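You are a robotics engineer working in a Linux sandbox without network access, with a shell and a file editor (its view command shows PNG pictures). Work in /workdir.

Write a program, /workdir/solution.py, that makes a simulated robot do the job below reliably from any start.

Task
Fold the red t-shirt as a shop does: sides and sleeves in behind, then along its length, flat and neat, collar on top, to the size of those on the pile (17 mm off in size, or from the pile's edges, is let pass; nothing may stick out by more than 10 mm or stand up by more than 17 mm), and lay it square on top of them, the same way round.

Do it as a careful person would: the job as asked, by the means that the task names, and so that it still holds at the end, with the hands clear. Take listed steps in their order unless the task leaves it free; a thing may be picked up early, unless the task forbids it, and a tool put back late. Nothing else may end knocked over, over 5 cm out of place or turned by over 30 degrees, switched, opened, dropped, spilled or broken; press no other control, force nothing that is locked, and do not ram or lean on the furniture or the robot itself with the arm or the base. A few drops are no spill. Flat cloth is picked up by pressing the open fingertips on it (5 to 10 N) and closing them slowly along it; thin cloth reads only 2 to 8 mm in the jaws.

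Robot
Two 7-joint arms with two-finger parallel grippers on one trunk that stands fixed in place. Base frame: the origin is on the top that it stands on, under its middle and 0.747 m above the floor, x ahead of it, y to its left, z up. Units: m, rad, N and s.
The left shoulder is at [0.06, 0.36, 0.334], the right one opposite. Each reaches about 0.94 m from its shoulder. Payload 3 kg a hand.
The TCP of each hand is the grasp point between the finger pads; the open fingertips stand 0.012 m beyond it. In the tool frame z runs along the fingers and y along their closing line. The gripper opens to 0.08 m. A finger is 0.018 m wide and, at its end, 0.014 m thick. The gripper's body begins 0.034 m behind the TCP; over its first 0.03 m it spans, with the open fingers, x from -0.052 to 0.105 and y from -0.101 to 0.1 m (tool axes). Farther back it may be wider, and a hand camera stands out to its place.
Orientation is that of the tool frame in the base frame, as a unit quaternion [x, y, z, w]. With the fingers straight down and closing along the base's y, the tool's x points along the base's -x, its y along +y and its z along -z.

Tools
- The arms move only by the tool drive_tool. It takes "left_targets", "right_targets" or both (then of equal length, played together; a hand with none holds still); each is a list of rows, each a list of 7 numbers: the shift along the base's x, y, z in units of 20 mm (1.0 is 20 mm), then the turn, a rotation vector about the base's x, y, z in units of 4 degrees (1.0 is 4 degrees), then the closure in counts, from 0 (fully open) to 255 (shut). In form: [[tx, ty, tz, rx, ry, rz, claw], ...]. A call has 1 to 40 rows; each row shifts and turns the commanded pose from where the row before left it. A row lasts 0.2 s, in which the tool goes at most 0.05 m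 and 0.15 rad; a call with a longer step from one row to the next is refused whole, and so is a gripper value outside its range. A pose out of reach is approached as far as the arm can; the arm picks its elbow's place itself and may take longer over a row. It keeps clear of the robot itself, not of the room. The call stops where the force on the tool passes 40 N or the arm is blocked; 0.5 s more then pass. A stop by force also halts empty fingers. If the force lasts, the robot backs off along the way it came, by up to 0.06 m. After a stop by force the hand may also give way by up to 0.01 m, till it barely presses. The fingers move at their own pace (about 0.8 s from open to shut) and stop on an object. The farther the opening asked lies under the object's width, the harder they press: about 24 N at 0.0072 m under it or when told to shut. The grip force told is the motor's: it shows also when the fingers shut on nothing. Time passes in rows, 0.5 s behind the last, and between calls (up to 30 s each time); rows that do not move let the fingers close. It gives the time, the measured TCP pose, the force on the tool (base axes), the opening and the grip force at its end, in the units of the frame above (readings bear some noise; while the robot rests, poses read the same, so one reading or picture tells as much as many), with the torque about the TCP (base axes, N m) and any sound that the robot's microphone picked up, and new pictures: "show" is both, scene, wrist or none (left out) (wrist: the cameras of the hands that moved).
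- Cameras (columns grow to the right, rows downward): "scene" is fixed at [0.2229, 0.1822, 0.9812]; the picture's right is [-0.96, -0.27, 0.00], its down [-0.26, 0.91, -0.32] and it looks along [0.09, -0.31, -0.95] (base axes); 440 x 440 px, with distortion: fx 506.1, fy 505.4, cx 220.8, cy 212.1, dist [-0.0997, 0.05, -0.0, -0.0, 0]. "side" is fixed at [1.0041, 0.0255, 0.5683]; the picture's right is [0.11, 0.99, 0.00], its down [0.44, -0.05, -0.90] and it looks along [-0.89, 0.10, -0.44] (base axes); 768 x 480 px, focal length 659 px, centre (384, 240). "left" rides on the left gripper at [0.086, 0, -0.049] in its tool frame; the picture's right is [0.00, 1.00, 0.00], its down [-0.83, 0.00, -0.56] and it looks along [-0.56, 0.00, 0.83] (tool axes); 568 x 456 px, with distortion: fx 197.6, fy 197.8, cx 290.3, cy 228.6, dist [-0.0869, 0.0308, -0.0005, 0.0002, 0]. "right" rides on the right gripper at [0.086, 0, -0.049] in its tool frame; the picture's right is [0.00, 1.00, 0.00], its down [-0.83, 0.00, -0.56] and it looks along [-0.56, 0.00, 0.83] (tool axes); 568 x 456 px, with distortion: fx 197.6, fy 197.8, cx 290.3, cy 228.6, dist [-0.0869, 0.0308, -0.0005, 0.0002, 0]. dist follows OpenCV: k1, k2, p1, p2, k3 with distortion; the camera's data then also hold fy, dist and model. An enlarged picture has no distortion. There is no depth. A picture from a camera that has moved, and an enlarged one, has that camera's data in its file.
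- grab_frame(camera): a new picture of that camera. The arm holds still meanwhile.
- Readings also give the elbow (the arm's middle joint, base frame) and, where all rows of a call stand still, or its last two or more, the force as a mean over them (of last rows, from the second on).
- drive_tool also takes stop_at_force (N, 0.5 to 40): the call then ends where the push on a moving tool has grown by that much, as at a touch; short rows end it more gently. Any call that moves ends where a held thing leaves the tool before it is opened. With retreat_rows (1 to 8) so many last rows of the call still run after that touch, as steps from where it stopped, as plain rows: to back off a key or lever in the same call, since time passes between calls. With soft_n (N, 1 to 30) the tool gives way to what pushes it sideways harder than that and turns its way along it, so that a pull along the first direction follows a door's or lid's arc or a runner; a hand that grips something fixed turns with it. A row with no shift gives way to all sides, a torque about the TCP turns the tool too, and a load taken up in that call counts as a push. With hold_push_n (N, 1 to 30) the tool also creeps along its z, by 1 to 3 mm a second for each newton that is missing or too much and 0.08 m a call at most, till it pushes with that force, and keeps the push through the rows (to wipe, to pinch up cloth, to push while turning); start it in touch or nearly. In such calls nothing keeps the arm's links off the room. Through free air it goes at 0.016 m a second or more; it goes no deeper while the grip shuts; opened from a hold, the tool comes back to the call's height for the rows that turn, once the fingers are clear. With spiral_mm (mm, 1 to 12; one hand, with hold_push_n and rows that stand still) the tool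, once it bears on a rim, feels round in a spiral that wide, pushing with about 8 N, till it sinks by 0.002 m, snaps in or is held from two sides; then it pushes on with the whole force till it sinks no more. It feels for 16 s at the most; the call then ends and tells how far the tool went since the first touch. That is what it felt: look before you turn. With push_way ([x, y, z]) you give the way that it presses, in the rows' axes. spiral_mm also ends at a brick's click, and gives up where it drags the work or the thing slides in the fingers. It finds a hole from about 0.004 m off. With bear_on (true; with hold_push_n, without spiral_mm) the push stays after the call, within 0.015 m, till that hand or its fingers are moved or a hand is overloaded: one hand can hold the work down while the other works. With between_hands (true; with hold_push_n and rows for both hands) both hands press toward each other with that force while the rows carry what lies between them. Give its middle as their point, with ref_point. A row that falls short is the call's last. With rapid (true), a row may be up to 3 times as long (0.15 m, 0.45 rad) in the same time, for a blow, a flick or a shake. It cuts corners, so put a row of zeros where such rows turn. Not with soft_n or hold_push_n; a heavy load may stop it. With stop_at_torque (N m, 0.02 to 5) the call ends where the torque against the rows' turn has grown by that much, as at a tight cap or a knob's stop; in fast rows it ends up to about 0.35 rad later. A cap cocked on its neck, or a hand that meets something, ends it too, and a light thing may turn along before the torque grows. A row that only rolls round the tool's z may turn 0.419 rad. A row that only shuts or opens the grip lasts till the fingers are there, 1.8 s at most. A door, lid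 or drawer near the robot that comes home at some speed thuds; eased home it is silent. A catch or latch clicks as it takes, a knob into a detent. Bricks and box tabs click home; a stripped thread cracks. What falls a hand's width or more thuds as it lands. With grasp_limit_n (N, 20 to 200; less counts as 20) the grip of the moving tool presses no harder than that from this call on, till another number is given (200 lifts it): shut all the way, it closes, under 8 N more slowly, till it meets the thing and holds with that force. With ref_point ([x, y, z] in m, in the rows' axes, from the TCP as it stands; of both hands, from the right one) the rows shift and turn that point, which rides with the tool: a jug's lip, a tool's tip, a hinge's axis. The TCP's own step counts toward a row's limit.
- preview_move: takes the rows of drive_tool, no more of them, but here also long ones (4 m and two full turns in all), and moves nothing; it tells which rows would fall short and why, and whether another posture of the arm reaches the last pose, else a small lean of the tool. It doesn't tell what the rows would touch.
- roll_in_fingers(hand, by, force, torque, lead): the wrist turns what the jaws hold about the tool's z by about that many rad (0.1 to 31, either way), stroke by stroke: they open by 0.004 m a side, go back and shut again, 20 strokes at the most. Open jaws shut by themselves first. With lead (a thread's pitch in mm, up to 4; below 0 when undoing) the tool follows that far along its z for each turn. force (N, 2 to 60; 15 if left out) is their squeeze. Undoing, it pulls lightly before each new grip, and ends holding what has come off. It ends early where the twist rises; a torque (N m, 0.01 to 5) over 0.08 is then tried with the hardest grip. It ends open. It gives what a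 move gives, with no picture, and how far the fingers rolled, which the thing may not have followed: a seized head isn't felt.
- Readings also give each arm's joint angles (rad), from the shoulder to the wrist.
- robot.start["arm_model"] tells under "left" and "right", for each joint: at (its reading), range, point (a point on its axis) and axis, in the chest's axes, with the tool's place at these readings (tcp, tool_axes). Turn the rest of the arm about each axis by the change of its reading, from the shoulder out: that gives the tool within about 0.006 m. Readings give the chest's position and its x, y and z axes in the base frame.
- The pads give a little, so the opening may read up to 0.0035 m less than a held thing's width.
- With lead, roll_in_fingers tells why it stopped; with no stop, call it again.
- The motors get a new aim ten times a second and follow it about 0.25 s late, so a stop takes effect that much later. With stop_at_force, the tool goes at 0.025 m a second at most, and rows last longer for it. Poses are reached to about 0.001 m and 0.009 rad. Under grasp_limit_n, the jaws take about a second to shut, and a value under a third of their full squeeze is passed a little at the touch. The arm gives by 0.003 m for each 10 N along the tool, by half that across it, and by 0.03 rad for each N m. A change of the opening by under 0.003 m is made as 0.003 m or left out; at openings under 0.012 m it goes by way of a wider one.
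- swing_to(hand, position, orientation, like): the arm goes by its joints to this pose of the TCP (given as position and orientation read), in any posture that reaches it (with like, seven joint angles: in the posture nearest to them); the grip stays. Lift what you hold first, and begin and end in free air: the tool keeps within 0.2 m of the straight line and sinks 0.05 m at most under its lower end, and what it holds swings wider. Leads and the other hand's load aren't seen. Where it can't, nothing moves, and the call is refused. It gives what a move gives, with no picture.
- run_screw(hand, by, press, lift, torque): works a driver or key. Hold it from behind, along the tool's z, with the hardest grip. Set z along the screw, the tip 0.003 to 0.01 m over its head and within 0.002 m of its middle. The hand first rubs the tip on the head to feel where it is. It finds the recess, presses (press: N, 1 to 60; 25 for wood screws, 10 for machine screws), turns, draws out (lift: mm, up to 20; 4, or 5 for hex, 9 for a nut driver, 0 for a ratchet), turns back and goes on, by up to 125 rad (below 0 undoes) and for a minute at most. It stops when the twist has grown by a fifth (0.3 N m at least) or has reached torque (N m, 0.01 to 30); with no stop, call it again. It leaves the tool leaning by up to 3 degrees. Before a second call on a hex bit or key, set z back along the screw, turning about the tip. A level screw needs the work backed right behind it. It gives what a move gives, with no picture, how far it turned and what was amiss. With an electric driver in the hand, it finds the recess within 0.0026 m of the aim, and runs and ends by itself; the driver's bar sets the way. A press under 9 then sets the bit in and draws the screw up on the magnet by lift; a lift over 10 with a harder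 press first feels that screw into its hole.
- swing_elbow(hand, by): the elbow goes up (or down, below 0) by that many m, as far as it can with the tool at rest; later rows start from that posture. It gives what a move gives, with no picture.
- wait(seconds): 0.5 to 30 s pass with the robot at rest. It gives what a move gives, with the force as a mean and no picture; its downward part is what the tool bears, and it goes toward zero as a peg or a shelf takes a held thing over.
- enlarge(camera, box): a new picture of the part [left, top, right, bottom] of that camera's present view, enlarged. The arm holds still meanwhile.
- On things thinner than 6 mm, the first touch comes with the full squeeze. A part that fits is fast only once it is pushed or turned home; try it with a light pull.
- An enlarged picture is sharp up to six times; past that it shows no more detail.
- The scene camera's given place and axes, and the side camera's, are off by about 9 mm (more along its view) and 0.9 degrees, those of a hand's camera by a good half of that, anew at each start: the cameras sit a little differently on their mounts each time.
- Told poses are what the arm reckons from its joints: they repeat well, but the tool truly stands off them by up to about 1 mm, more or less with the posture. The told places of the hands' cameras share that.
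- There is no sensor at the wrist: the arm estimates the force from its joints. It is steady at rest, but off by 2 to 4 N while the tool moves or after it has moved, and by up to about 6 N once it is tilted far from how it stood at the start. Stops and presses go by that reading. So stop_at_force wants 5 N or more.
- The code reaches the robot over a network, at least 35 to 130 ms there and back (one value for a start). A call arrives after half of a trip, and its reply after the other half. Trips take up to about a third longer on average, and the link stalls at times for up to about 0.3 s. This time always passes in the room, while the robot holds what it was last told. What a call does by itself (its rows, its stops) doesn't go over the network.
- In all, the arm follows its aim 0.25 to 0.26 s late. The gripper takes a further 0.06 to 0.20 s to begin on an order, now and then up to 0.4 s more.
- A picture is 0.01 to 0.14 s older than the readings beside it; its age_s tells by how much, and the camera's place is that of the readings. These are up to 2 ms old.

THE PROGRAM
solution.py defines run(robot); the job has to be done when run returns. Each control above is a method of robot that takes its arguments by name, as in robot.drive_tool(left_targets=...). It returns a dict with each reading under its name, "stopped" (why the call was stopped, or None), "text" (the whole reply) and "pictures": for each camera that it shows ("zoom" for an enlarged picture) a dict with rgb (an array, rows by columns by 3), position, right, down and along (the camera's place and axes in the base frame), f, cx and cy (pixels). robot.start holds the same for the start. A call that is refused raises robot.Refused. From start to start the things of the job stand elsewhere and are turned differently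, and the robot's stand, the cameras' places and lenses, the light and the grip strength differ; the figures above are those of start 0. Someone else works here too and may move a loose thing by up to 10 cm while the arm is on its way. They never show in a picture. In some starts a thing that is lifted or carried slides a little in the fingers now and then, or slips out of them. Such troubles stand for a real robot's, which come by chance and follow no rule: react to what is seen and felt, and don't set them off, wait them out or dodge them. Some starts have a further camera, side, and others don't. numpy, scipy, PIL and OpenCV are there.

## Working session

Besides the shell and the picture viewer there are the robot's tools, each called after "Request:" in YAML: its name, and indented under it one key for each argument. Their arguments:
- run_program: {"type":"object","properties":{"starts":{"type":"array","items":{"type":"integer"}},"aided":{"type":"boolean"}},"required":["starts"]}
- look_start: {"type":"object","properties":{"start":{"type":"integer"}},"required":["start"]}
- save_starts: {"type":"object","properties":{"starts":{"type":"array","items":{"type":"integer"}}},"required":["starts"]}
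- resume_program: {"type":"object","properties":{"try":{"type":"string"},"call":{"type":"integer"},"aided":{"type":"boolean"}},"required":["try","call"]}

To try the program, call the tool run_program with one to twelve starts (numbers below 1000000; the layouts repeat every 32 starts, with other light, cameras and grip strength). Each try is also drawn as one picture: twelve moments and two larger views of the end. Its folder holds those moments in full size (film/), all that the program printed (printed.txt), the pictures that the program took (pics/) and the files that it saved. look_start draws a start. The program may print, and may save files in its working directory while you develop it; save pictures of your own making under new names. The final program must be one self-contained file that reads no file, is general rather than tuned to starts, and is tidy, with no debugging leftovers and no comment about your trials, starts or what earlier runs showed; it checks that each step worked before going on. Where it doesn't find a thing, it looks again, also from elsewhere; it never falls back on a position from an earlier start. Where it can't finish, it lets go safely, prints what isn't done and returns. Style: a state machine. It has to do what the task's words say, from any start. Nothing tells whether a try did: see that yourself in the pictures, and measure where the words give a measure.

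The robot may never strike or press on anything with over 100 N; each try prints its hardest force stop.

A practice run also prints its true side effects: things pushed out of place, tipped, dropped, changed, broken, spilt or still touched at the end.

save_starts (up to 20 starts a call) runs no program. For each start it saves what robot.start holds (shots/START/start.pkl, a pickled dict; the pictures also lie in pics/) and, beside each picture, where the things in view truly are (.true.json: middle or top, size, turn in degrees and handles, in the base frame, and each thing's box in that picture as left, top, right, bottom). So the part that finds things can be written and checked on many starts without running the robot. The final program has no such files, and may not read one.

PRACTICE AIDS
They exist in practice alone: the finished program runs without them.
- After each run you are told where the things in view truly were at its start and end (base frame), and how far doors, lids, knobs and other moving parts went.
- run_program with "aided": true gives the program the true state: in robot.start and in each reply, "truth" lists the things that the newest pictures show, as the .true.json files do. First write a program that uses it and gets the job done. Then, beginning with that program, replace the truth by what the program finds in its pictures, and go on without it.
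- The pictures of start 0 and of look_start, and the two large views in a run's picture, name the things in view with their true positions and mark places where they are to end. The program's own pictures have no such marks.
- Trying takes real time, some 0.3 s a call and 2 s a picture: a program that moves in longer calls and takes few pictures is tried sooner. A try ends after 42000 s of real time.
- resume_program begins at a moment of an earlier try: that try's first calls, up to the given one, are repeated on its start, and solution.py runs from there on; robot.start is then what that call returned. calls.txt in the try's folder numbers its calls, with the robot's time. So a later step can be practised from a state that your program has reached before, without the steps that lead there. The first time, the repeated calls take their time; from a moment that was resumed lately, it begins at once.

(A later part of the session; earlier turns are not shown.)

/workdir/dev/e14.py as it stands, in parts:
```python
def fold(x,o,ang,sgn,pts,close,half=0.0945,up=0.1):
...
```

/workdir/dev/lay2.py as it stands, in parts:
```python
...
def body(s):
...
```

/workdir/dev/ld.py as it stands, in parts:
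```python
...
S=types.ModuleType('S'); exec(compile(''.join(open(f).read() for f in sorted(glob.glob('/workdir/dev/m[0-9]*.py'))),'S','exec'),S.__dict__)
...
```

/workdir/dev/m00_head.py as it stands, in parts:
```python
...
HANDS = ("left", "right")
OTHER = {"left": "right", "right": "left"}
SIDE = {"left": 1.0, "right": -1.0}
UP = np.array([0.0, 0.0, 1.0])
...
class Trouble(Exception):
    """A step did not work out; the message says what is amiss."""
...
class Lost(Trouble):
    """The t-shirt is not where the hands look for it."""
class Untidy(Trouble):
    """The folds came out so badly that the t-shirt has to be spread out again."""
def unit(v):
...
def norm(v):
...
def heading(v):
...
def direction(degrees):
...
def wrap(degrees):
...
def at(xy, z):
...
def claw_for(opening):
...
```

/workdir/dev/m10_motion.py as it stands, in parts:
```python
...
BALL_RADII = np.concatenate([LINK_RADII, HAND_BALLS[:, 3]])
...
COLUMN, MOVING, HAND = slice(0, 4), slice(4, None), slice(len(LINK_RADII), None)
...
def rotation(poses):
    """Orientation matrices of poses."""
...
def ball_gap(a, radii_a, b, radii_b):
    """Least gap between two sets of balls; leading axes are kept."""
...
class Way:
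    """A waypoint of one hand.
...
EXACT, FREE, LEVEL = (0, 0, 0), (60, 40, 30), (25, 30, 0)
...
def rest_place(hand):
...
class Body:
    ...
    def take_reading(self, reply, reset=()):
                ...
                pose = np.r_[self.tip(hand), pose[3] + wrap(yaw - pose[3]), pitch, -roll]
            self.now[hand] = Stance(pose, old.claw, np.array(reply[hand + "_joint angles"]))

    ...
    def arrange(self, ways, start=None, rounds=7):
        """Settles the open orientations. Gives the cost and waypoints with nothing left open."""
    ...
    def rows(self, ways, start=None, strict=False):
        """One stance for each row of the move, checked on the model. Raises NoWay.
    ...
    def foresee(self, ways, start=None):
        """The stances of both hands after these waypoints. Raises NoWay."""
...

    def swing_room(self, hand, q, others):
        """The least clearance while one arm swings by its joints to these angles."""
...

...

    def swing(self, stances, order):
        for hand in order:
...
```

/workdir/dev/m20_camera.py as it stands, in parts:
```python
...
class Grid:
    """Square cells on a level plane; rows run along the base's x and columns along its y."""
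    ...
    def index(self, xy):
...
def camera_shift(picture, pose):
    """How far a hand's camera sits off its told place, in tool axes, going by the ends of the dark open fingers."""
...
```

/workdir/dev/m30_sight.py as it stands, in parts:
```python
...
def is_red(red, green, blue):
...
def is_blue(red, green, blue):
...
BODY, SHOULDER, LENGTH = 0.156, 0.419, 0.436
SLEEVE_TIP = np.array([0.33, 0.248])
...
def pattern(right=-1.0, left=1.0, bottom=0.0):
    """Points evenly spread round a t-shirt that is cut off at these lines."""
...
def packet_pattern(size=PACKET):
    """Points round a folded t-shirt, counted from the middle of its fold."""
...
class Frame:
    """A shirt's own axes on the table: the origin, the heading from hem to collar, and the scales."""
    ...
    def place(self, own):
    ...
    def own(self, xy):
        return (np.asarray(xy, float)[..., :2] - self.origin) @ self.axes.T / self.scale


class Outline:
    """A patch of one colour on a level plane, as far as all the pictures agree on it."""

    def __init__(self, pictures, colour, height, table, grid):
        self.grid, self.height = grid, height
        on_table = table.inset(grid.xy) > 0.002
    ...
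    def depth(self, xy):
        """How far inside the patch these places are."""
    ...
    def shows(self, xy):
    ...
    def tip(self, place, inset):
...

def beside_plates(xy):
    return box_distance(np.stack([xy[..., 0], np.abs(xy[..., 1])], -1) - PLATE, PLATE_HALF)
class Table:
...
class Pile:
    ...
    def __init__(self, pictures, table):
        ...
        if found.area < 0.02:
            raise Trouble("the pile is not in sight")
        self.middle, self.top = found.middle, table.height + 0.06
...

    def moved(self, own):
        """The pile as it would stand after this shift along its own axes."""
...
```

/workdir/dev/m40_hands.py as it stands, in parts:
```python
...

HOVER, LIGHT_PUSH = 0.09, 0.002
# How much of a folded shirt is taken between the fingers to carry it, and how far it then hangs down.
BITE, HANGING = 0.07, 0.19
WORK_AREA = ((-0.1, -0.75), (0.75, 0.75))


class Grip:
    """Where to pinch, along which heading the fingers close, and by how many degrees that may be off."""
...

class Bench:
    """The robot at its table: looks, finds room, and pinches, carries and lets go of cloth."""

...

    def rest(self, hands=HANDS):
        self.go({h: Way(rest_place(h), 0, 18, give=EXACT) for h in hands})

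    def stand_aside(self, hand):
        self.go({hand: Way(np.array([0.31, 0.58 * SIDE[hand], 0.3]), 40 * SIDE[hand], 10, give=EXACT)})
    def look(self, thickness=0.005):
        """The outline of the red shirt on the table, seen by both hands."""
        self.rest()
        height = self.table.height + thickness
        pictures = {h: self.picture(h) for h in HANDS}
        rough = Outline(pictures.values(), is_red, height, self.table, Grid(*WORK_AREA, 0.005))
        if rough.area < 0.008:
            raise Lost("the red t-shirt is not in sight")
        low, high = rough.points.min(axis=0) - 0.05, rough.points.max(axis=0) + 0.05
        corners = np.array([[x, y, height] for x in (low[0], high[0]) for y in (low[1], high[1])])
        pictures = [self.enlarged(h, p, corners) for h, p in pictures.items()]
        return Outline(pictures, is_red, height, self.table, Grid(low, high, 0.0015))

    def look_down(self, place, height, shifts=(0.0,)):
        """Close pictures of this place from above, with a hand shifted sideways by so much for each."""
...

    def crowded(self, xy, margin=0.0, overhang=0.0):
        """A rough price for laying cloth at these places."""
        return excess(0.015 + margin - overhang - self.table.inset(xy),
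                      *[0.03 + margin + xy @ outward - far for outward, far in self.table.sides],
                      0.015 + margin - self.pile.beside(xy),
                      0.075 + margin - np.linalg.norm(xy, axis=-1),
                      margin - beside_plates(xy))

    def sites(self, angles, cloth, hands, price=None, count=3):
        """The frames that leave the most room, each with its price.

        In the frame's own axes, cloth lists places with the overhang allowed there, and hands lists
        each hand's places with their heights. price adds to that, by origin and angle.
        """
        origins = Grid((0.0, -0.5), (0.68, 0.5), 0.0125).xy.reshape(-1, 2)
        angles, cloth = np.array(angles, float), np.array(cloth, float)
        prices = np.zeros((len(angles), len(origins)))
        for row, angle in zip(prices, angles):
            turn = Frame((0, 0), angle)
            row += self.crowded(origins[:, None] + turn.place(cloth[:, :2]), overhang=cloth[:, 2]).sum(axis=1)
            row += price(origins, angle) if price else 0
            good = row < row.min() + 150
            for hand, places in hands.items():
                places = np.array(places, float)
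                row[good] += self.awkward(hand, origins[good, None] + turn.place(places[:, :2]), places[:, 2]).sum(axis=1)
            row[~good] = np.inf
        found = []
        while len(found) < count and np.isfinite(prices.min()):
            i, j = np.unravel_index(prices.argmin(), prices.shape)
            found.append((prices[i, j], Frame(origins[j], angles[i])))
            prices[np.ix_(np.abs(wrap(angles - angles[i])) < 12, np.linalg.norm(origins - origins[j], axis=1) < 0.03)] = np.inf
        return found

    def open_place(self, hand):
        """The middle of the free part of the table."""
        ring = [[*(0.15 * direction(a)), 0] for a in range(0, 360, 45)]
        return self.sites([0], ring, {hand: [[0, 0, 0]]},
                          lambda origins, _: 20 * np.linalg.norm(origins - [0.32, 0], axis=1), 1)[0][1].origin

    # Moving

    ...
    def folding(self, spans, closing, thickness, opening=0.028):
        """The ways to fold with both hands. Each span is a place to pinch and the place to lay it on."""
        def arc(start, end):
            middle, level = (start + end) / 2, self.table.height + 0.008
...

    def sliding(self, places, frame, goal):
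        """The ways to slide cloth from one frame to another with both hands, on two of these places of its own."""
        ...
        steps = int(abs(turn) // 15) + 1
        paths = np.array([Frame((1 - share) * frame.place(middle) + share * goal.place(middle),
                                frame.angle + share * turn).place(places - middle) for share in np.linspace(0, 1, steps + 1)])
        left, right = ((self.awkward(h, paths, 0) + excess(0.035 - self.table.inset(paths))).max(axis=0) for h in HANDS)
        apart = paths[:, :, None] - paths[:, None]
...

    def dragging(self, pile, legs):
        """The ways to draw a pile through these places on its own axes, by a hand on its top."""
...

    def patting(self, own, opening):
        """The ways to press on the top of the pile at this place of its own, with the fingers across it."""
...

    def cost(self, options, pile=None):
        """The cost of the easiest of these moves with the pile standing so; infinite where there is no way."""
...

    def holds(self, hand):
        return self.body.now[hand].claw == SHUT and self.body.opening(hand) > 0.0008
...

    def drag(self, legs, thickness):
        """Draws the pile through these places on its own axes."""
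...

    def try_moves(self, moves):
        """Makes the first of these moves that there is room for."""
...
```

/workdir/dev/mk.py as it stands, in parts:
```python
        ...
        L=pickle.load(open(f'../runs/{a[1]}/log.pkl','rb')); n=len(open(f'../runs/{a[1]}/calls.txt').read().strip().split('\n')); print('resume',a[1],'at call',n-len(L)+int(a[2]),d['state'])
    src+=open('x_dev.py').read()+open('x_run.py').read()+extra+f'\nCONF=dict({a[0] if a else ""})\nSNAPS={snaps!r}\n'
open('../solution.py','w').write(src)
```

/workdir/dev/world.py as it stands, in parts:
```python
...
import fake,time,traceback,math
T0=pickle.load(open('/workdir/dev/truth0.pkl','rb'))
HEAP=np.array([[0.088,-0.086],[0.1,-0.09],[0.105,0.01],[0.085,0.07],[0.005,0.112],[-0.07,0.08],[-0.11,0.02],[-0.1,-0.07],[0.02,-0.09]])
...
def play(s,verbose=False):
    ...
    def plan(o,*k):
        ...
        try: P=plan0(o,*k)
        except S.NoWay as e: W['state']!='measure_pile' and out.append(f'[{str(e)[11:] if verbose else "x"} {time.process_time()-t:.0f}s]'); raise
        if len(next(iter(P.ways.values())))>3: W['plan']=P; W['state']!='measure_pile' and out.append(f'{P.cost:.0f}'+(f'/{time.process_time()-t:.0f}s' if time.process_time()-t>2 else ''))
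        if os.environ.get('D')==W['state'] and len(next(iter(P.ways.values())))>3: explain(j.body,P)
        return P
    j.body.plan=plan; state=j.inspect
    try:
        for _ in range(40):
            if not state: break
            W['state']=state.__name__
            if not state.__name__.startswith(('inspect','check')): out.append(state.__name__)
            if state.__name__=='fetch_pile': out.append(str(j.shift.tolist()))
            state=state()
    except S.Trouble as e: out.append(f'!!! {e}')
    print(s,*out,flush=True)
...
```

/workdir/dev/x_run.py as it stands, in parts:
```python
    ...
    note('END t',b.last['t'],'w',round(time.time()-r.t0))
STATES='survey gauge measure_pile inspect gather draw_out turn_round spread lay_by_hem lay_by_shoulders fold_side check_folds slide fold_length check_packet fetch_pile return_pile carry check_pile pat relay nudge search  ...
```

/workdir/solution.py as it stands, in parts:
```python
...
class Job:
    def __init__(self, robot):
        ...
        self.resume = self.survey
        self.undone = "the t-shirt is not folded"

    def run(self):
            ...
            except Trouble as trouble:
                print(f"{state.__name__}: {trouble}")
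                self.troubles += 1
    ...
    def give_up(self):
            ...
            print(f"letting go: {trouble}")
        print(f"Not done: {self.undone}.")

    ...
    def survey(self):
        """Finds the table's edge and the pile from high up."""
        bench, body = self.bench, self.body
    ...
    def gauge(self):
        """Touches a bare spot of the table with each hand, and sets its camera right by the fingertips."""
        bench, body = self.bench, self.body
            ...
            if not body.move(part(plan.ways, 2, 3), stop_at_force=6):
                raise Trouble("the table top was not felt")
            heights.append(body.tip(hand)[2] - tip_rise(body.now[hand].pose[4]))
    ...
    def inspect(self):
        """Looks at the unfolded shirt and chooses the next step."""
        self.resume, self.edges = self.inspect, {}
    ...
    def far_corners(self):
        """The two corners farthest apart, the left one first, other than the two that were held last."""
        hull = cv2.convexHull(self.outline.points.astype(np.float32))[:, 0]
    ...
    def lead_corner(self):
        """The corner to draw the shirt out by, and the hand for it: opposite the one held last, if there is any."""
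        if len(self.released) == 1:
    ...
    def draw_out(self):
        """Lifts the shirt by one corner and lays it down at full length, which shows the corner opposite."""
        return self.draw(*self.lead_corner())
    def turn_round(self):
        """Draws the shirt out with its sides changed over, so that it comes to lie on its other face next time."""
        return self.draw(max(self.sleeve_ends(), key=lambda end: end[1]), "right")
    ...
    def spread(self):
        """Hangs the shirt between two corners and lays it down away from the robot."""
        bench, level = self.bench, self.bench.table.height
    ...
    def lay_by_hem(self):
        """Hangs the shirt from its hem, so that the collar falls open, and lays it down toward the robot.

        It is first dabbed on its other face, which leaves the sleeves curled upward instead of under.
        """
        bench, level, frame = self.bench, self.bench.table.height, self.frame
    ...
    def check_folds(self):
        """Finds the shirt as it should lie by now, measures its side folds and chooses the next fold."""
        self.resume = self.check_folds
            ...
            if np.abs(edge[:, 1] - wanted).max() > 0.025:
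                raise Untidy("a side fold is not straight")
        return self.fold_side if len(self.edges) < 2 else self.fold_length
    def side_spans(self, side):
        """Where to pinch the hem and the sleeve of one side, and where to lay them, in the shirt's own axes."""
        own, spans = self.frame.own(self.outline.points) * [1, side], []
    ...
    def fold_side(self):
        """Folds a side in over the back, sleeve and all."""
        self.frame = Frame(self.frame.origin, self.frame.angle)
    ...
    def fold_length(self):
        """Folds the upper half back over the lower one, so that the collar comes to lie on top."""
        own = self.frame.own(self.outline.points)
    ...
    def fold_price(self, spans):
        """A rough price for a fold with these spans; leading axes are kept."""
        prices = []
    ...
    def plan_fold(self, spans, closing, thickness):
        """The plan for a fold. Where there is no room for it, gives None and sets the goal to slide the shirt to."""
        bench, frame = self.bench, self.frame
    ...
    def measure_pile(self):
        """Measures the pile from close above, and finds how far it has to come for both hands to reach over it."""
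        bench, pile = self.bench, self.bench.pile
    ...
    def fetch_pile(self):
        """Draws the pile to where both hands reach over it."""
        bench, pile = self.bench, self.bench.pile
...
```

View /workdir/v/a.png

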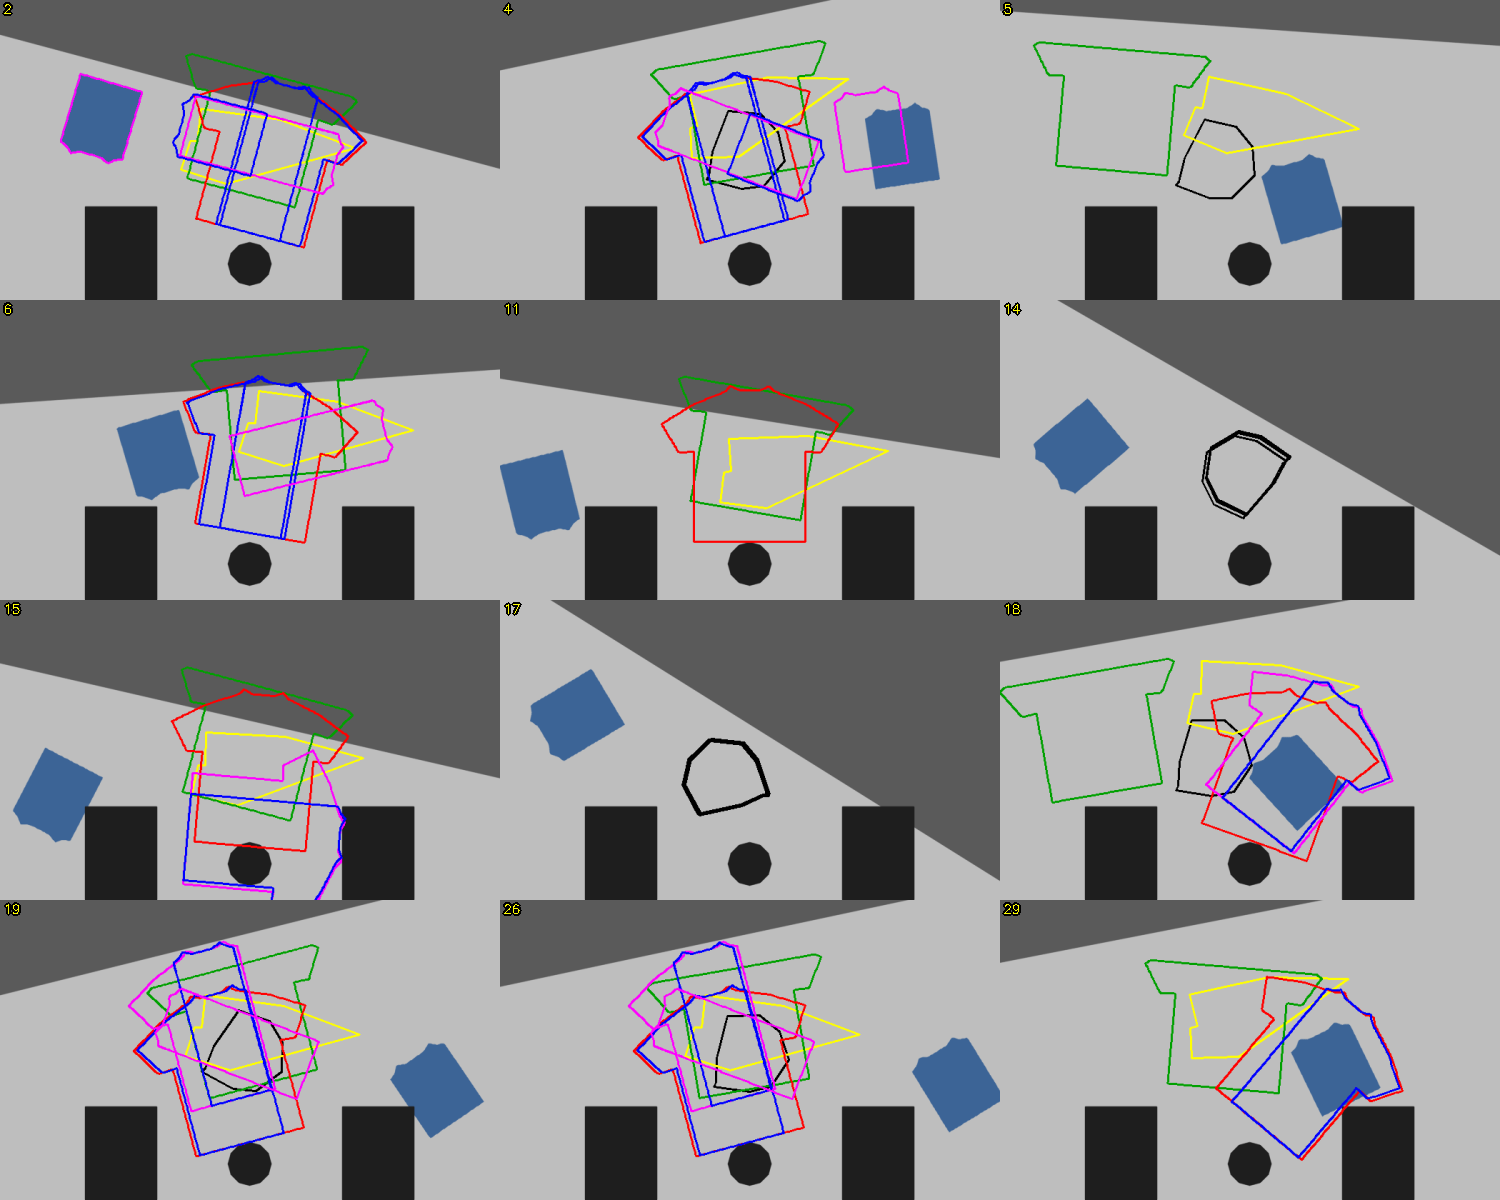

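```bash
cd /workdir/dev; mkdir -p old/ctx8; cp m*.py old/ctx8/; export OMP_NUM_THREADS=1 OPENBLAS_NUM_THREADS=1
sed -i "s/    except S.Trouble as e: out.append(f'!!! {e}')/    except S.Trouble as e: out.append(f'!!! {e} '+' '.join(f.name for f in traceback.extract_tb(e.__traceback__)[2:]))/" world.py
sed -i "s/^T0=pickle/S.print=lambda *a:None\nT0=pickle/" world.py
(D=fold_length python3 world.py 6 19 > /tmp/w/a0.txt 2>&1 &  D=fold_length python3 world.py 26 28 > /tmp/w/a1.txt 2>&1; wait); cat /tmp/w/a0.txt /tmp/w/a1.txt | grep -B10 '^[0-9]' | cut -c1-330
```

```text
   l [0.31, -0.38, 0.08][8, -2, 0] r [0.44, -0.35, 0.08][-3, 34, 0] o.room0=0.021
   l [0.31, -0.38, 0.02][8, -2, 0] r [0.44, -0.35, 0.02][-3, 34, 0] l.reach3=0.171 o.room0=0.029
   l [0.31, -0.38, -0.0][8, -2, 0] r [0.44, -0.35, -0.0][-3, 34, 0] l.reach3=0.111 r.floor0=0.009 o.room0=0.032
   l [0.29, -0.32, 0.12][8, -2, 0] r [0.43, -0.29, 0.12][-3, 34, 0] o.room0=0.028
   l [0.26, -0.18, 0.16][11, -12, -4] r [0.39, -0.14, 0.16][-19, 31, 2] o.room0=0.034
   l [0.22, -0.03, 0.12][11, -12, -4] r [0.36, 0.0, 0.12][-19, 31, 2] o.room0=0.034
   l [0.2, 0.03, 0.02][16, 0, 11] r [0.34, 0.06, 0.02][-31, 28, 19] l.reach3=0.171 l.room2=0.025 l.floor1=0.013 r.floor2=0.014
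   l [0.2, 0.03, 0.02][16, 0, 11] r [0.34, 0.06, 0.02][-31, 28, 19] l.reach3=0.171 l.room2=0.025 l.floor1=0.013 r.floor2=0.014
   l [0.2, 0.03, 0.05][16, 0, 11] r [0.34, 0.06, 0.05][-31, 28, 19] l.reach3=0.139 l.room2=0.028 r.floor2=0.014
   l [0.23, 0.05, 0.11][19, -16, -14] r [0.35, 0.03, 0.11][-56, 23, 25] l.reach6=0.170 o.room0=0.032
6 draw_out 6 spread 2 lay_by_hem 13 fold_side 32 fold_side 28 fold_length 37 slide 5 fold_length 35 !!! not enough room for the other arm near [ 0.34 -0.22  0.16] handle pinch touch begin begin_from_afar foresee rows
--
   l [0.35, 0.25, 0.08][14, 18, 0] r [0.48, 0.2, 0.08][149, -16, 0] r.room0=0.012 o.room0=0.018
   l [0.35, 0.25, 0.02][14, 18, 0] r [0.48, 0.2, 0.02][149, -16, 0] r.room0=0.012 o.room0=0.019
   l [0.35, 0.25, -0.0][14, 18, 0] r [0.48, 0.2, -0.0][149, -16, 0] r.room0=0.012 o.room0=0.019
   l [0.32, 0.19, 0.12][14, 18, 0] r [0.46, 0.14, 0.12][149, -16, 0] o.room0=0.019
   l [0.27, 0.05, 0.16][3, 19, 4] r [0.4, 0.0, 0.16][166, -37, 10]
   l [0.22, -0.09, 0.12][3, 19, 4] r [0.35, -0.14, 0.12][166, -37, 10] o.room0=0.031
   l [0.19, -0.15, 0.02][-8, 1, -2] r [0.32, -0.2, 0.02][181, -22, 23] r.floor3=0.013
   l [0.19, -0.15, 0.02][-8, 1, -2] r [0.32, -0.2, 0.02][181, -22, 23] r.floor3=0.013
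   l [0.19, -0.15, 0.05][-8, 1, -2] r [0.32, -0.2, 0.05][181, -22, 23]
   l [0.22, -0.11, 0.11][-18, -1, 3] r [0.34, -0.2, 0.12][186, -20, 16]
19 draw_out gather 0 draw_out 1 spread 4 lay_by_hem 18/4s fold_side 38 fold_side [x 4s] 3 slide 1 fold_side 2 fold_length [x 5s] 110 slide 1 fold_length 62/3s !!! not enough aim for the right arm near [ 0.34 -0.2   0.12] handle <lambda> carry move rows
--
   l [0.48, 0.21, 0.08][23, 12, 0] r [0.35, 0.27, 0.08][171, 33, 0] l.room0=0.015 o.room0=0.028
   l [0.48, 0.21, 0.02][23, 12, 0] r [0.35, 0.27, 0.02][171, 33, 0] l.room0=0.015 r.room2=0.029 o.room0=0.030
   l [0.48, 0.21, -0.0][23, 12, 0] r [0.35, 0.27, -0.0][171, 33, 0] l.room0=0.015 r.room2=0.028 r.floor0=0.010 o.room0=0.030
   l [0.46, 0.16, 0.12][23, 12, 0] r [0.32, 0.21, 0.12][171, 33, 0] o.room0=0.012
   l [0.4, 0.01, 0.16][43, 39, -10] r [0.27, 0.07, 0.16][164, 14, 17] l.room0=0.027 o.room0=0.027
   l [0.35, -0.13, 0.12][43, 39, -10] r [0.22, -0.08, 0.12][164, 14, 17] r.reach3=0.082 o.room0=0.027
   l [0.33, -0.18, 0.02][54, 31, -19] r [0.19, -0.14, 0.02][158, 16, 15] o.room0=0.032
   l [0.33, -0.18, 0.02][54, 31, -19] r [0.19, -0.14, 0.02][158, 16, 15] o.room0=0.032
   l [0.33, -0.18, 0.05][54, 31, -19] r [0.19, -0.14, 0.05][158, 16, 15] r.reach3=0.110 o.room0=0.032
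   l [0.34, -0.14, 0.11][66, 47, -21] r [0.23, -0.14, 0.12][149, -6, 20] r.reach3=0.173 r.room3=0.027 o.room0=0.031
26 draw_out gather 0 draw_out 1 spread 4 lay_by_hem 17/4s fold_side 36 fold_side [x 4s] 3 slide 0 fold_side 3 fold_length [x 5s] 101 slide 1 fold_length 98 !!! not enough room for the other arm near [0.47 0.21 0.11] handle pinch touch begin begin_from_afar foresee rows
--
   l [0.28, -0.3, 0.08][-16, -6, 0] r [0.42, -0.28, 0.08][173, -20, 0] l.room2=0.032 o.room0=0.031
   l [0.28, -0.3, 0.02][-16, -6, 0] r [0.42, -0.28, 0.02][173, -20, 0] l.room2=0.023 o.room0=0.032
   l [0.28, -0.3, -0.0][-16, -6, 0] r [0.42, -0.28, -0.0][173, -20, 0] l.room2=0.024 r.floor3=0.008 o.room0=0.029
   l [0.27, -0.24, 0.12][-16, -6, 0] r [0.41, -0.22, 0.12][173, -20, 0] o.room0=0.026
   l [0.25, -0.09, 0.16][-11, -1, -7] r [0.39, -0.07, 0.16][177, -35, 0]
   l [0.23, 0.06, 0.12][-11, -1, -7] r [0.36, 0.08, 0.12][177, -35, 0]
   l [0.22, 0.12, 0.02][-5, 0, -14] r [0.36, 0.14, 0.02][182, -26, 14] l.reach3=0.133 r.floor3=0.010 o.room0=0.023
   l [0.22, 0.12, 0.02][-5, 0, -14] r [0.36, 0.14, 0.02][182, -26, 14] l.reach3=0.133 r.floor3=0.010 o.room0=0.023
   l [0.22, 0.12, 0.05][-5, 0, -14] r [0.36, 0.14, 0.05][182, -26, 14] l.reach3=0.113 o.room0=0.015
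   l [0.25, 0.14, 0.12][-9, 9, -19] r [0.36, 0.1, 0.11][179, -44, 10] o.room0=0.033
28 draw_out 2 spread 16 lay_by_hem 7 fold_side 18 fold_side 16 fold_length 64 slide 5 fold_length 52/5s !!! not enough room for the other arm near [ 0.3  -0.22  0.13] handle pinch touch begin begin_from_afar foresee rows
```

```bash
cd /workdir/dev; export OMP_NUM_THREADS=1 OPENBLAS_NUM_THREADS=1
cat > t10.py <<'E'
from world import *
j=job(0); b=j.bench; j.body.pile=None
sp=np.array([[[0.412,s*.07],[-0.012,s*.07]] for s in(1,-1)])
for a in map(int,sys.argv[1:]):
    for x in (0.25,0.3,0.35,0.4):
        row=[]
        for y in (-0.15,-0.075,0,0.075):
            f=S.Frame(S.Frame((x,y),a).place([-0.2,0]),a)
            try: P=j.body.plan(b.folding(f.place(sp),a,0.022),15); row.append(f'{P.cost:4.0f}({P.index})')
            except S.NoWay: row.append('   x   ')
        print(a,x,*row,flush=True)
E
(python3 t10.py 0 40 80 > /tmp/w/a0.txt 2>&1 & python3 t10.py 20 60 100 > /tmp/w/a1.txt 2>&1; wait); sort -n -s -k1,1 /tmp/w/a0.txt /tmp/w/a1.txt
```

```text
0 0.25    x       x       x       x   
0 0.3    x     128(6)    x       x   
0 0.35    x      67(0)   60(0)    x   
0 0.4   62(4)   37(0)   49(1)   39(0)
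20 0.25    x       x       x       x   
20 0.3    x       x       x       x   
20 0.35    x       x       x      67(0)
20 0.4   30(5)    x      38(0)   31(0)
40 0.25    x       x       x       x   
40 0.3   49(0)   75(4)    x       x   
40 0.35   43(0)   27(4)   39(1)   90(2)
40 0.4   19(1)   11(1)   11(1)   43(1)
60 0.25    x     108(0)   93(5)    x   
60 0.3    x      47(1)   57(1)   62(5)
60 0.35   35(3)   27(1)   22(1)   39(1)
60 0.4   23(1)   13(1)   15(1)   17(1)
80 0.25    x       x       x      78(1)
80 0.3   90(3)   78(3)   80(4)    x   
80 0.35   47(3)   70(0)   73(3)   58(5)
80 0.4   26(0)   33(0)   53(1)   28(0)
100 0.25    x      80(4)   56(0)    x   
100 0.3    x       x      43(0)   87(1)
100 0.35   52(0)   51(6)   44(3)   15(2)
100 0.4    x      58(0)   39(0)   16(2)
```

```bash
cd /workdir/dev; export OMP_NUM_THREADS=1 OPENBLAS_NUM_THREADS=1
python3 - <<'E'
s=open('m40_hands.py').read()
old=s[s.index('        def arc(start, end):'):s.index('    def sliding(')]
new='''        def apart(start):
            outward = start - spans[:, 0].mean(axis=0)
            return np.interp(norm(outward), [0.06, 0.13], [22, 0]) * unit(outward)

        def arc(start, end):
            middle, level = (start + end) / 2, self.table.height + 0.008
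            ways = [Way(at(middle + (start - middle) * math.cos(a), level + 0.75 * norm(start - middle) * math.sin(a)),
                        speed=0.15) for a in np.radians([45, 90, 135])]
            ways[1].give, ways[1].lean = (15, 20, 20), apart(start)
            return ways + [Way(at(end, self.table.height + thickness), give=(15, 20, 12),
                               lean=20 * unit(end - start) + apart(start), speed=0.12)]

        orders = sorted((dict(zip(HANDS, np.array(order))) for order in (spans, spans[::-1])),
                        key=lambda order: sum(self.awkward(h, span, 0).sum() - 20 * SIDE[h] * span[0, 1]
                                              for h, span in order.items()))
        return [ways for order in orders for ways in self.pinching(
            {h: Grip(span[0], closing, 15, opening, apart(span[0])) for h, span in order.items()},
            {h: arc(*span) for h, span in order.items()})]

'''
open('m40_hands.py','w').write(s.replace(old,new))
E
time (python3 t10.py 0 40 80 > /tmp/w/a0.txt 2>&1 & python3 t10.py 20 60 100 > /tmp/w/a1.txt 2>&1; wait); sort -n -s -k1,1 /tmp/w/a0.txt /tmp/w/a1.txt
```

```text
0 0.25    x       x       x       x   
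0 0.3    x       x       x       x   
0 0.35    x      88(3)   64(0)    x   
0 0.4    x      56(3)   45(3)    x   
20 0.25    x       x       x       x   
20 0.3    x       x       x       x   
20 0.35   27(5)   42(5)    x      63(0)
20 0.4   15(5)   24(5)   21(1)   29(2)
40 0.25    x      60(5)    x       x   
40 0.3   23(0)   21(4)    x       x   
40 0.35   10(0)    9(4)   15(1)   71(2)
40 0.4    7(0)    5(0)    7(1)   10(0)
60 0.25    x      31(0)   64(1)    x   
60 0.3    x      15(0)   30(0)   57(4)
60 0.35   25(0)   13(0)    9(0)   22(1)
60 0.4   12(0)    5(0)    5(0)    6(1)
80 0.25    x       x       x      55(1)
80 0.3   64(2)   58(0)    x      28(3)
80 0.35   15(0)   24(0)   44(0)   12(7)
80 0.4    5(0)   18(0)   13(0)    9(3)
100 0.25    x      59(4)    x       x   
100 0.3   32(0)   70(4)   45(0)    x   
100 0.35   13(0)   51(2)   22(3)   13(2)
100 0.4    9(0)   20(0)    9(0)    5(2)
real	2m20.087s
user	4m21.330s
sys	0m3.466s
```

```bash
cd /workdir/dev; for s in 32 39; do grep "^#\|PRINT\|END" ../runs/031_start$s/notes.txt | cut -c1-110 | grep -v inspect; done; python3 ov.py 6 031_start39 031_start32 031_start35 2>&1 | tail -3; ls ../runs/031_start36/pics | head -5; ls ../runs/031_start39/pics | head -5
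```

```text
#0 (m0) survey t 0.0 w 0 open 0.22 top 0.058
#3 (m1) gauge t 1.8 w 3 open 0.22 top 0.058
#26 (m22) draw_out t 22.8 w 19 open 0.22 top 0.058
#40 (m36) spread t 54.3 w 143 open 0.49 top 0.041
PRINT spread: a move was stopped: stopped in row 2 (right hand): the force on the tool passed its limit at 50 
#48 (m48) recover t 64.7 w 173 open 0.49 top 0.043
#56 (m52) spread t 72.5 w 208 open 0.49 top 0.041
PRINT spread: a move was stopped: stopped in row 2 (right hand): the force on the tool passed its limit at 78 
#62 (m62) recover t 79.5 w 228 open 0.49 top 0.04
END t 79.5 w 228
#0 (m0) survey t 0.0 w 0 open 0.22 top 0.06
#3 (m1) gauge t 2.6 w 3 open 0.22 top 0.06
#26 (m22) draw_out t 23.2 w 19 open 0.22 top 0.06
#26 (m22) gather t 23.2 w 19 open 0.22 top 0.06
#42 (m38) draw_out t 42.8 w 138 open 0.22 top 0.066
#56 (m52) lay_by_hem t 72.3 w 274 open 0.42 top 0.043
#68 (m64) draw_out t 98.9 w 428 open 0.52 top 0.032
#82 (m78) draw_out t 130.2 w 561 open 0.41 top 0.066
END t 130.2 w 561
000_left.json
000_left.png
000_right.json
000_right.png
000_scene.json
000_left.json
000_left.png
000_right.json
000_right.png
000_scene.json
```

View /workdir/v/a.png

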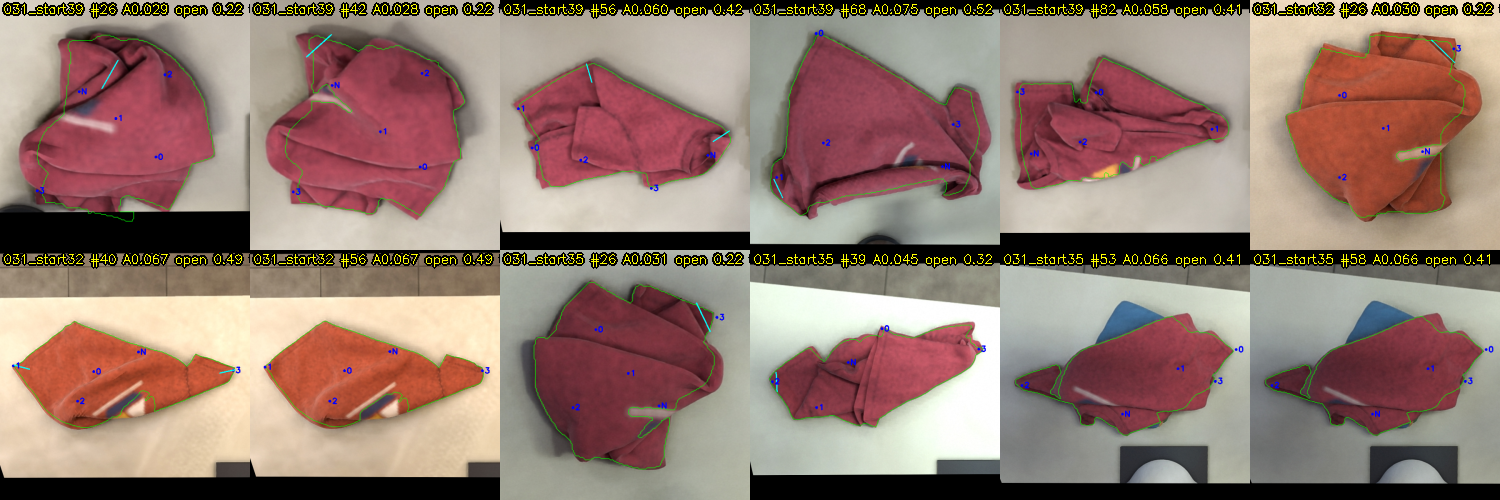

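```bash
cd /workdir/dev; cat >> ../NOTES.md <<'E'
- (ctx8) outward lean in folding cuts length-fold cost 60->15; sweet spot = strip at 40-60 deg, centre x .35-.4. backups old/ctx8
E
python3 - <<'E'
def sub(f,a,b,new):
    s=open(f).read(); i=s.index(a); j=s.index(b,i) if b else len(s); open(f,'w').write(s[:i]+new+s[j:])
def rep(f,a,b):
    s=open(f).read(); assert s.count(a)==1,(a,s.count(a)); open(f,'w').write(s.replace(a,b))
open('ed.py','w').write('''def sub(f,a,b,new):
    s=open(f).read(); i=s.index(a); j=s.index(b,i) if b else len(s); open(f,'w').write(s[:i]+new+s[j:])
def rep(f,a,b):
    s=open(f).read(); assert s.count(a)==1,(a,s.count(a)); open(f,'w').write(s.replace(a,b))
M0,M1,M2,M3,M4,M5='m00_head.py m10_motion.py m20_camera.py m30_sight.py m40_hands.py m50_job.py'.split()
''')
from ed import *
sub(M1,'    def swing_room(','    def swing(self','''    def swing_room(self, stances, order):
        """The least clearance while the arms swing by their joints to these stances, one after the other."""
        now, gaps = dict(self.now), []
        for hand in order:
            balls = self.arms[hand].balls(np.linspace(now[hand].q, stances[hand].q, 14)[1:])
            others = self.arms[OTHER[hand]].balls(now[OTHER[hand]].q)
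            gaps += [self.room(balls).min(), ball_gap(balls, BALL_RADII, others, BALL_RADII).min(),
                     (balls[:, HAND, 2] - BALL_RADII[HAND]).min() - self.table - 0.05]
            if self.pile is not None:
                gaps.append((self.pile.distance(balls[:, HAND]) - BALL_RADII[HAND]).min())
            now[hand] = stances[hand]
        return min(gaps)

    def swing_route(self, first):
        """Stances from which the hands can go straight to these, and the order to swing there in; None if there are none."""
        middle = np.mean([stance.pose[:3] for stance in first.values()], axis=0)
        for apart, back, up in ((0, 0, 0), (0.05, 0, 0.12), (0.12, 0, 0.2), (0.1, 0.5, 0.1), (0, 1, 0), (0.1, 1, 0.1)):
            ways = {h: [Way((1 - back) * s.pose[:3] + back * rest_place(h) + apart * unit(s.pose[:3] - middle) + up * UP)]
                    for h, s in first.items()}
            try:
                stances = self.foresee(ways, {**self.now, **first})
            except NoWay:
                continue
            order = max(itertools.permutations(first), key=lambda hands: self.swing_room(stances, hands))
            if self.swing_room(stances, order) > 0.003:
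                return stances, order
        return None

    def begin(self, plan):
        """Takes the hands to a plan's first waypoints: straight where that leaves the arms at ease, else by swings."""
        for hand, stance in plan.first.items():
            self.now[hand].pose[3] += 360 * round((stance.pose[3] - self.now[hand].pose[3]) / 360)
        route, first = self.swing_route(plan.first), {h: w[:1] for h, w in plan.ways.items()}
        try:
            self.rows(plan.ways)
            if route is None or self.arrange(plan.ways)[0] < 1.3 * plan.cost + 8:
                return self.move(first)
        except NoWay:
            if route is None:
                raise
        stopped = self.swing(*route)
        arrived = all(norm(self.now[h].pose[:3] - w[0].tip) < 0.005 for h, w in first.items())
        return stopped if stopped or arrived else self.move(first)

''')
# bench
rep(M4,'''WORK_AREA = ((-0.1, -0.75), (0.75, 0.75))
''','''WORK_AREA = ((-0.1, -0.75), (0.75, 0.75))
# Poses of the left hand for a wide view, as place, yaw and pitch; those of the right hand are opposite.
WIDE_VIEWS = (([0.375, 0.3, 0.49], 0, 22), ([0.33, 0.5, 0.47], 35, 10), ([0.36, 0.22, 0.49], -10, 0))
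''')
rep(M4,'''class Bench:
''','''def mirrored(half):
    """The corners round a shape, from those along its left half."""
    return np.vstack([half, np.array(half)[::-1] * [1, -1, 1]])


def filled(corners):
    """Places all over the shape with these corners; further columns are blended along with them."""
    corners = np.array(corners, float)
    rim = np.vstack([np.linspace(a, b, int(norm((b - a)[:2]) / 0.08) + 1, endpoint=False)
                     for a, b in zip(corners, np.roll(corners, -1, axis=0))])
    middle = rim.mean(axis=0)
    return np.vstack([rim, (rim[::2] + middle) / 2, middle])


class Bench:
''')
sub(M4,'    def rest(self','    def stand_aside','''    def view(self, place, yaw, pitch):
        """Takes the left hand to this pose, and the right one opposite."""
        self.go({h: Way(np.multiply(place, [1, SIDE[h], 1]), yaw * SIDE[h], pitch, give=EXACT) for h in HANDS})

    def rest(self):
        """Takes the hands to where they see the table from the mast to its edge."""
        deep = np.interp(self.table.far, [0.52, 0.68], [0, 1])
        self.view(rest_place("left") + 0.08 * deep * UP, 0, 18 - 3 * deep)

''')
sub(M4,'''        self.rest()
        height = self.table.height + thickness''','        low, high = rough','''        height = self.table.height + thickness
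        self.rest()
        for next_view in (*WIDE_VIEWS, None):
            pictures = {h: self.picture(h) for h in HANDS}
            rough = Outline(pictures.values(), is_red, height, self.table, Grid(*WORK_AREA, 0.005))
            if rough.area > 0.006:
                break
            if next_view is None:
                raise Lost("the red t-shirt is not in sight")
            self.view(*next_view)
''')
sub(M4,'    def crowded(','    def open_place','''    def crowded(self, xy, margin=0.0, overhang=0.0):
        """A rough price for laying cloth at these places."""
        return excess(0.015 + margin - overhang - self.table.inset(xy),
                      *[0.03 + margin + xy @ outward - far for outward, far in self.table.sides],
                      2 * (0.015 + margin - self.pile.beside(xy)),
                      2 * (0.07 + margin - np.linalg.norm(xy, axis=-1)),
                      1.5 * (margin - beside_plates(xy)))

    def sites(self, angles, cloth, hands, price=None, count=3):
        """The frames that leave the most room, the best one first.

        In the frame's own axes, cloth lists the corners with the overhang allowed there, and hands lists
        each hand's places with their heights. price adds to that, by origin and angle.
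        """
        origins = Grid((0.0, -0.5), (0.68, 0.5), 0.0125).xy.reshape(-1, 2)
        angles, cloth = np.array(angles, float), filled(cloth)
        cloth[-1, 2] = -0.07  # with its middle near the edge, cloth slides off the table
        prices = np.zeros((len(angles), len(origins)))
        for row, angle in zip(prices, angles):
            turn = Frame((0, 0), angle)
            row += 0.5 * self.crowded(origins[:, None] + turn.place(cloth[:, :2]), overhang=cloth[:, 2]).sum(axis=1)
            good = row < row.min() + 150
            row[good] += price(origins[good], angle) if price else 0
            for hand, places in hands.items():
                places = np.array(places, float)
                row[good] += self.awkward(hand, origins[good, None] + turn.place(places[:, :2]), places[:, 2]).sum(axis=1)
            row[~good] = np.inf
        found, dearest = [], 2 * prices.min() + 30
        while len(found) < count and prices.min() < dearest:
            i, j = np.unravel_index(prices.argmin(), prices.shape)
            found.append(Frame(origins[j], angles[i]))
            prices[np.ix_(np.abs(wrap(angles - angles[i])) < 12, np.linalg.norm(origins - origins[j], axis=1) < 0.03)] = np.inf
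        return found

    def routes(self, shifts, cloth=None):
        """For each of these shifts of the pile, a price for drawing it there and the shift at which the route bends."""
        rim = self.pile.frame.place(packet_pattern()[::4])
        bends = shifts[:, None] * [[0.5, 0.5], [1, 0], [0, 1], [1, 0.4], [0.4, 1]]
        plate_gap, prices = min(beside_plates(rim).min() - 0.003, 0.01), 0
        for stop in (bends / 3, 2 * bends / 3, bends, *(bends + share * (shifts[:, None] - bends) for share in (0.3, 0.6, 1))):
            rims = rim + stop[:, :, None]
            prices += excess(plate_gap - beside_plates(rims), 0.07 - np.linalg.norm(rims, axis=-1),
                             -0.03 - self.table.inset(rims), cloth.depth(rims) + 0.02 if cloth else 0).max(axis=-1)
        prices = 20 * prices + 30 * (np.linalg.norm(bends, axis=-1) + np.linalg.norm(shifts[:, None] - bends, axis=-1))
        return prices.min(axis=1), bends[np.arange(len(shifts)), prices.argmin(axis=1)]

''')
rep(M4,'''[0.32, 0], axis=1), 1)[0][1].origin''','''[0.32, 0], axis=1), 1)[0].origin''')
sub(M4,'    def dragging(','    def patting','''    def dragging(self, legs):
        """The ways to draw the pile through these shifts, by a hand on its top."""
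        places, top = self.pile.middle + np.array(legs), self.pile.top
        return [ways for hand in self.nearest_first(places[0]) for ways in self.pinching(
            {hand: Grip(self.pile.middle, heading(places[0] - self.body.arms[hand].foot) + 90, 60, 0.075)},
            {hand: [Way(at(place, top), speed=0.08) for place in places]}, top)]

''')
sub(M4,'    def cost(self','    def holds','''    def cost(self, options, enough=14.0, pile=None):
        """The cost of the easiest of these moves with the pile standing so; infinite where there is no way."""
        self.body.pile = pile or self.pile
        try:
            return self.body.plan(options, enough).cost
        except NoWay:
            return math.inf
        finally:
            self.body.pile = self.pile

''')
sub(M4,'    def drag(self','    def try_moves','''    def drag(self, shift, thickness, cloth=None):
        """Draws the pile along by this shift, round the outline of cloth on the table."""
        bend = self.routes(shift[None], cloth)[1][0]
        self.stand_aside(self.nearest_first(self.pile.middle + bend)[1])
        self.push(self.body.plan(self.dragging((bend, shift + LAG * unit(shift - bend)))), None, thickness, LIGHT_PUSH)
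        self.set_pile(self.pile.moved(shift))

    def carry(self, ways):
        """Carries the pinched cloth along the rest of a plan and lets go of it."""
        self.check(self.body.move(part(ways, 0, -3)))
        if not all(self.holds(hand) for hand in ways):
            raise Trouble("the cloth slipped out of the fingers")
        self.check(self.try_moves(part(ways, -3, last) for last in (None, -1, -2)))

''')
rep(M4,'HOVER, LIGHT_PUSH = 0.09, 0.002\n','HOVER, LIGHT_PUSH = 0.09, 0.002\n# How far the pile stays behind a hand that draws it along.\nLAG = 0.008\n')
sub(M3,'    def moved(self','    def beside','''    def moved(self, shift):
        """The pile as it would stand after this shift."""
        pile = copy.copy(self)
        pile.frame, pile.middle = Frame(self.frame.origin + shift, self.frame.angle), self.middle + shift
        return pile

''')
E
cat > m50_job.py <<'E'


# ----------------------------------------------------------------------------------------------
# The job, as a state machine: each state does one step and gives the state that follows.
# ----------------------------------------------------------------------------------------------

# The size to fold to: the shirt loses some length and gains some width on its way to the pile.
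FOLDED, TOLERANCE = np.array([0.235, 0.181]), 0.017
WIDTH, SIDE_DRIFT, LENGTH_DRIFT = FOLDED[1] - 0.007, 0.008, -0.003
# The middle of the room that the spread shirt takes, and its radius.
WORK_MIDDLE, WORK_RADIUS = np.array([0.3, 0.0]), 0.26
PILE_SHIFTS = Grid((-0.26, -0.46), (0.33, 0.47), 0.02).xy.reshape(-1, 2).round(3)
MOST_STEPS, MOST_TROUBLES = 150, 12


def cheapest(choices, cost, enough):
    """The lowest cost and its choice; the search ends at one that is low enough."""
    best = (math.inf, None)
    for choice in choices:
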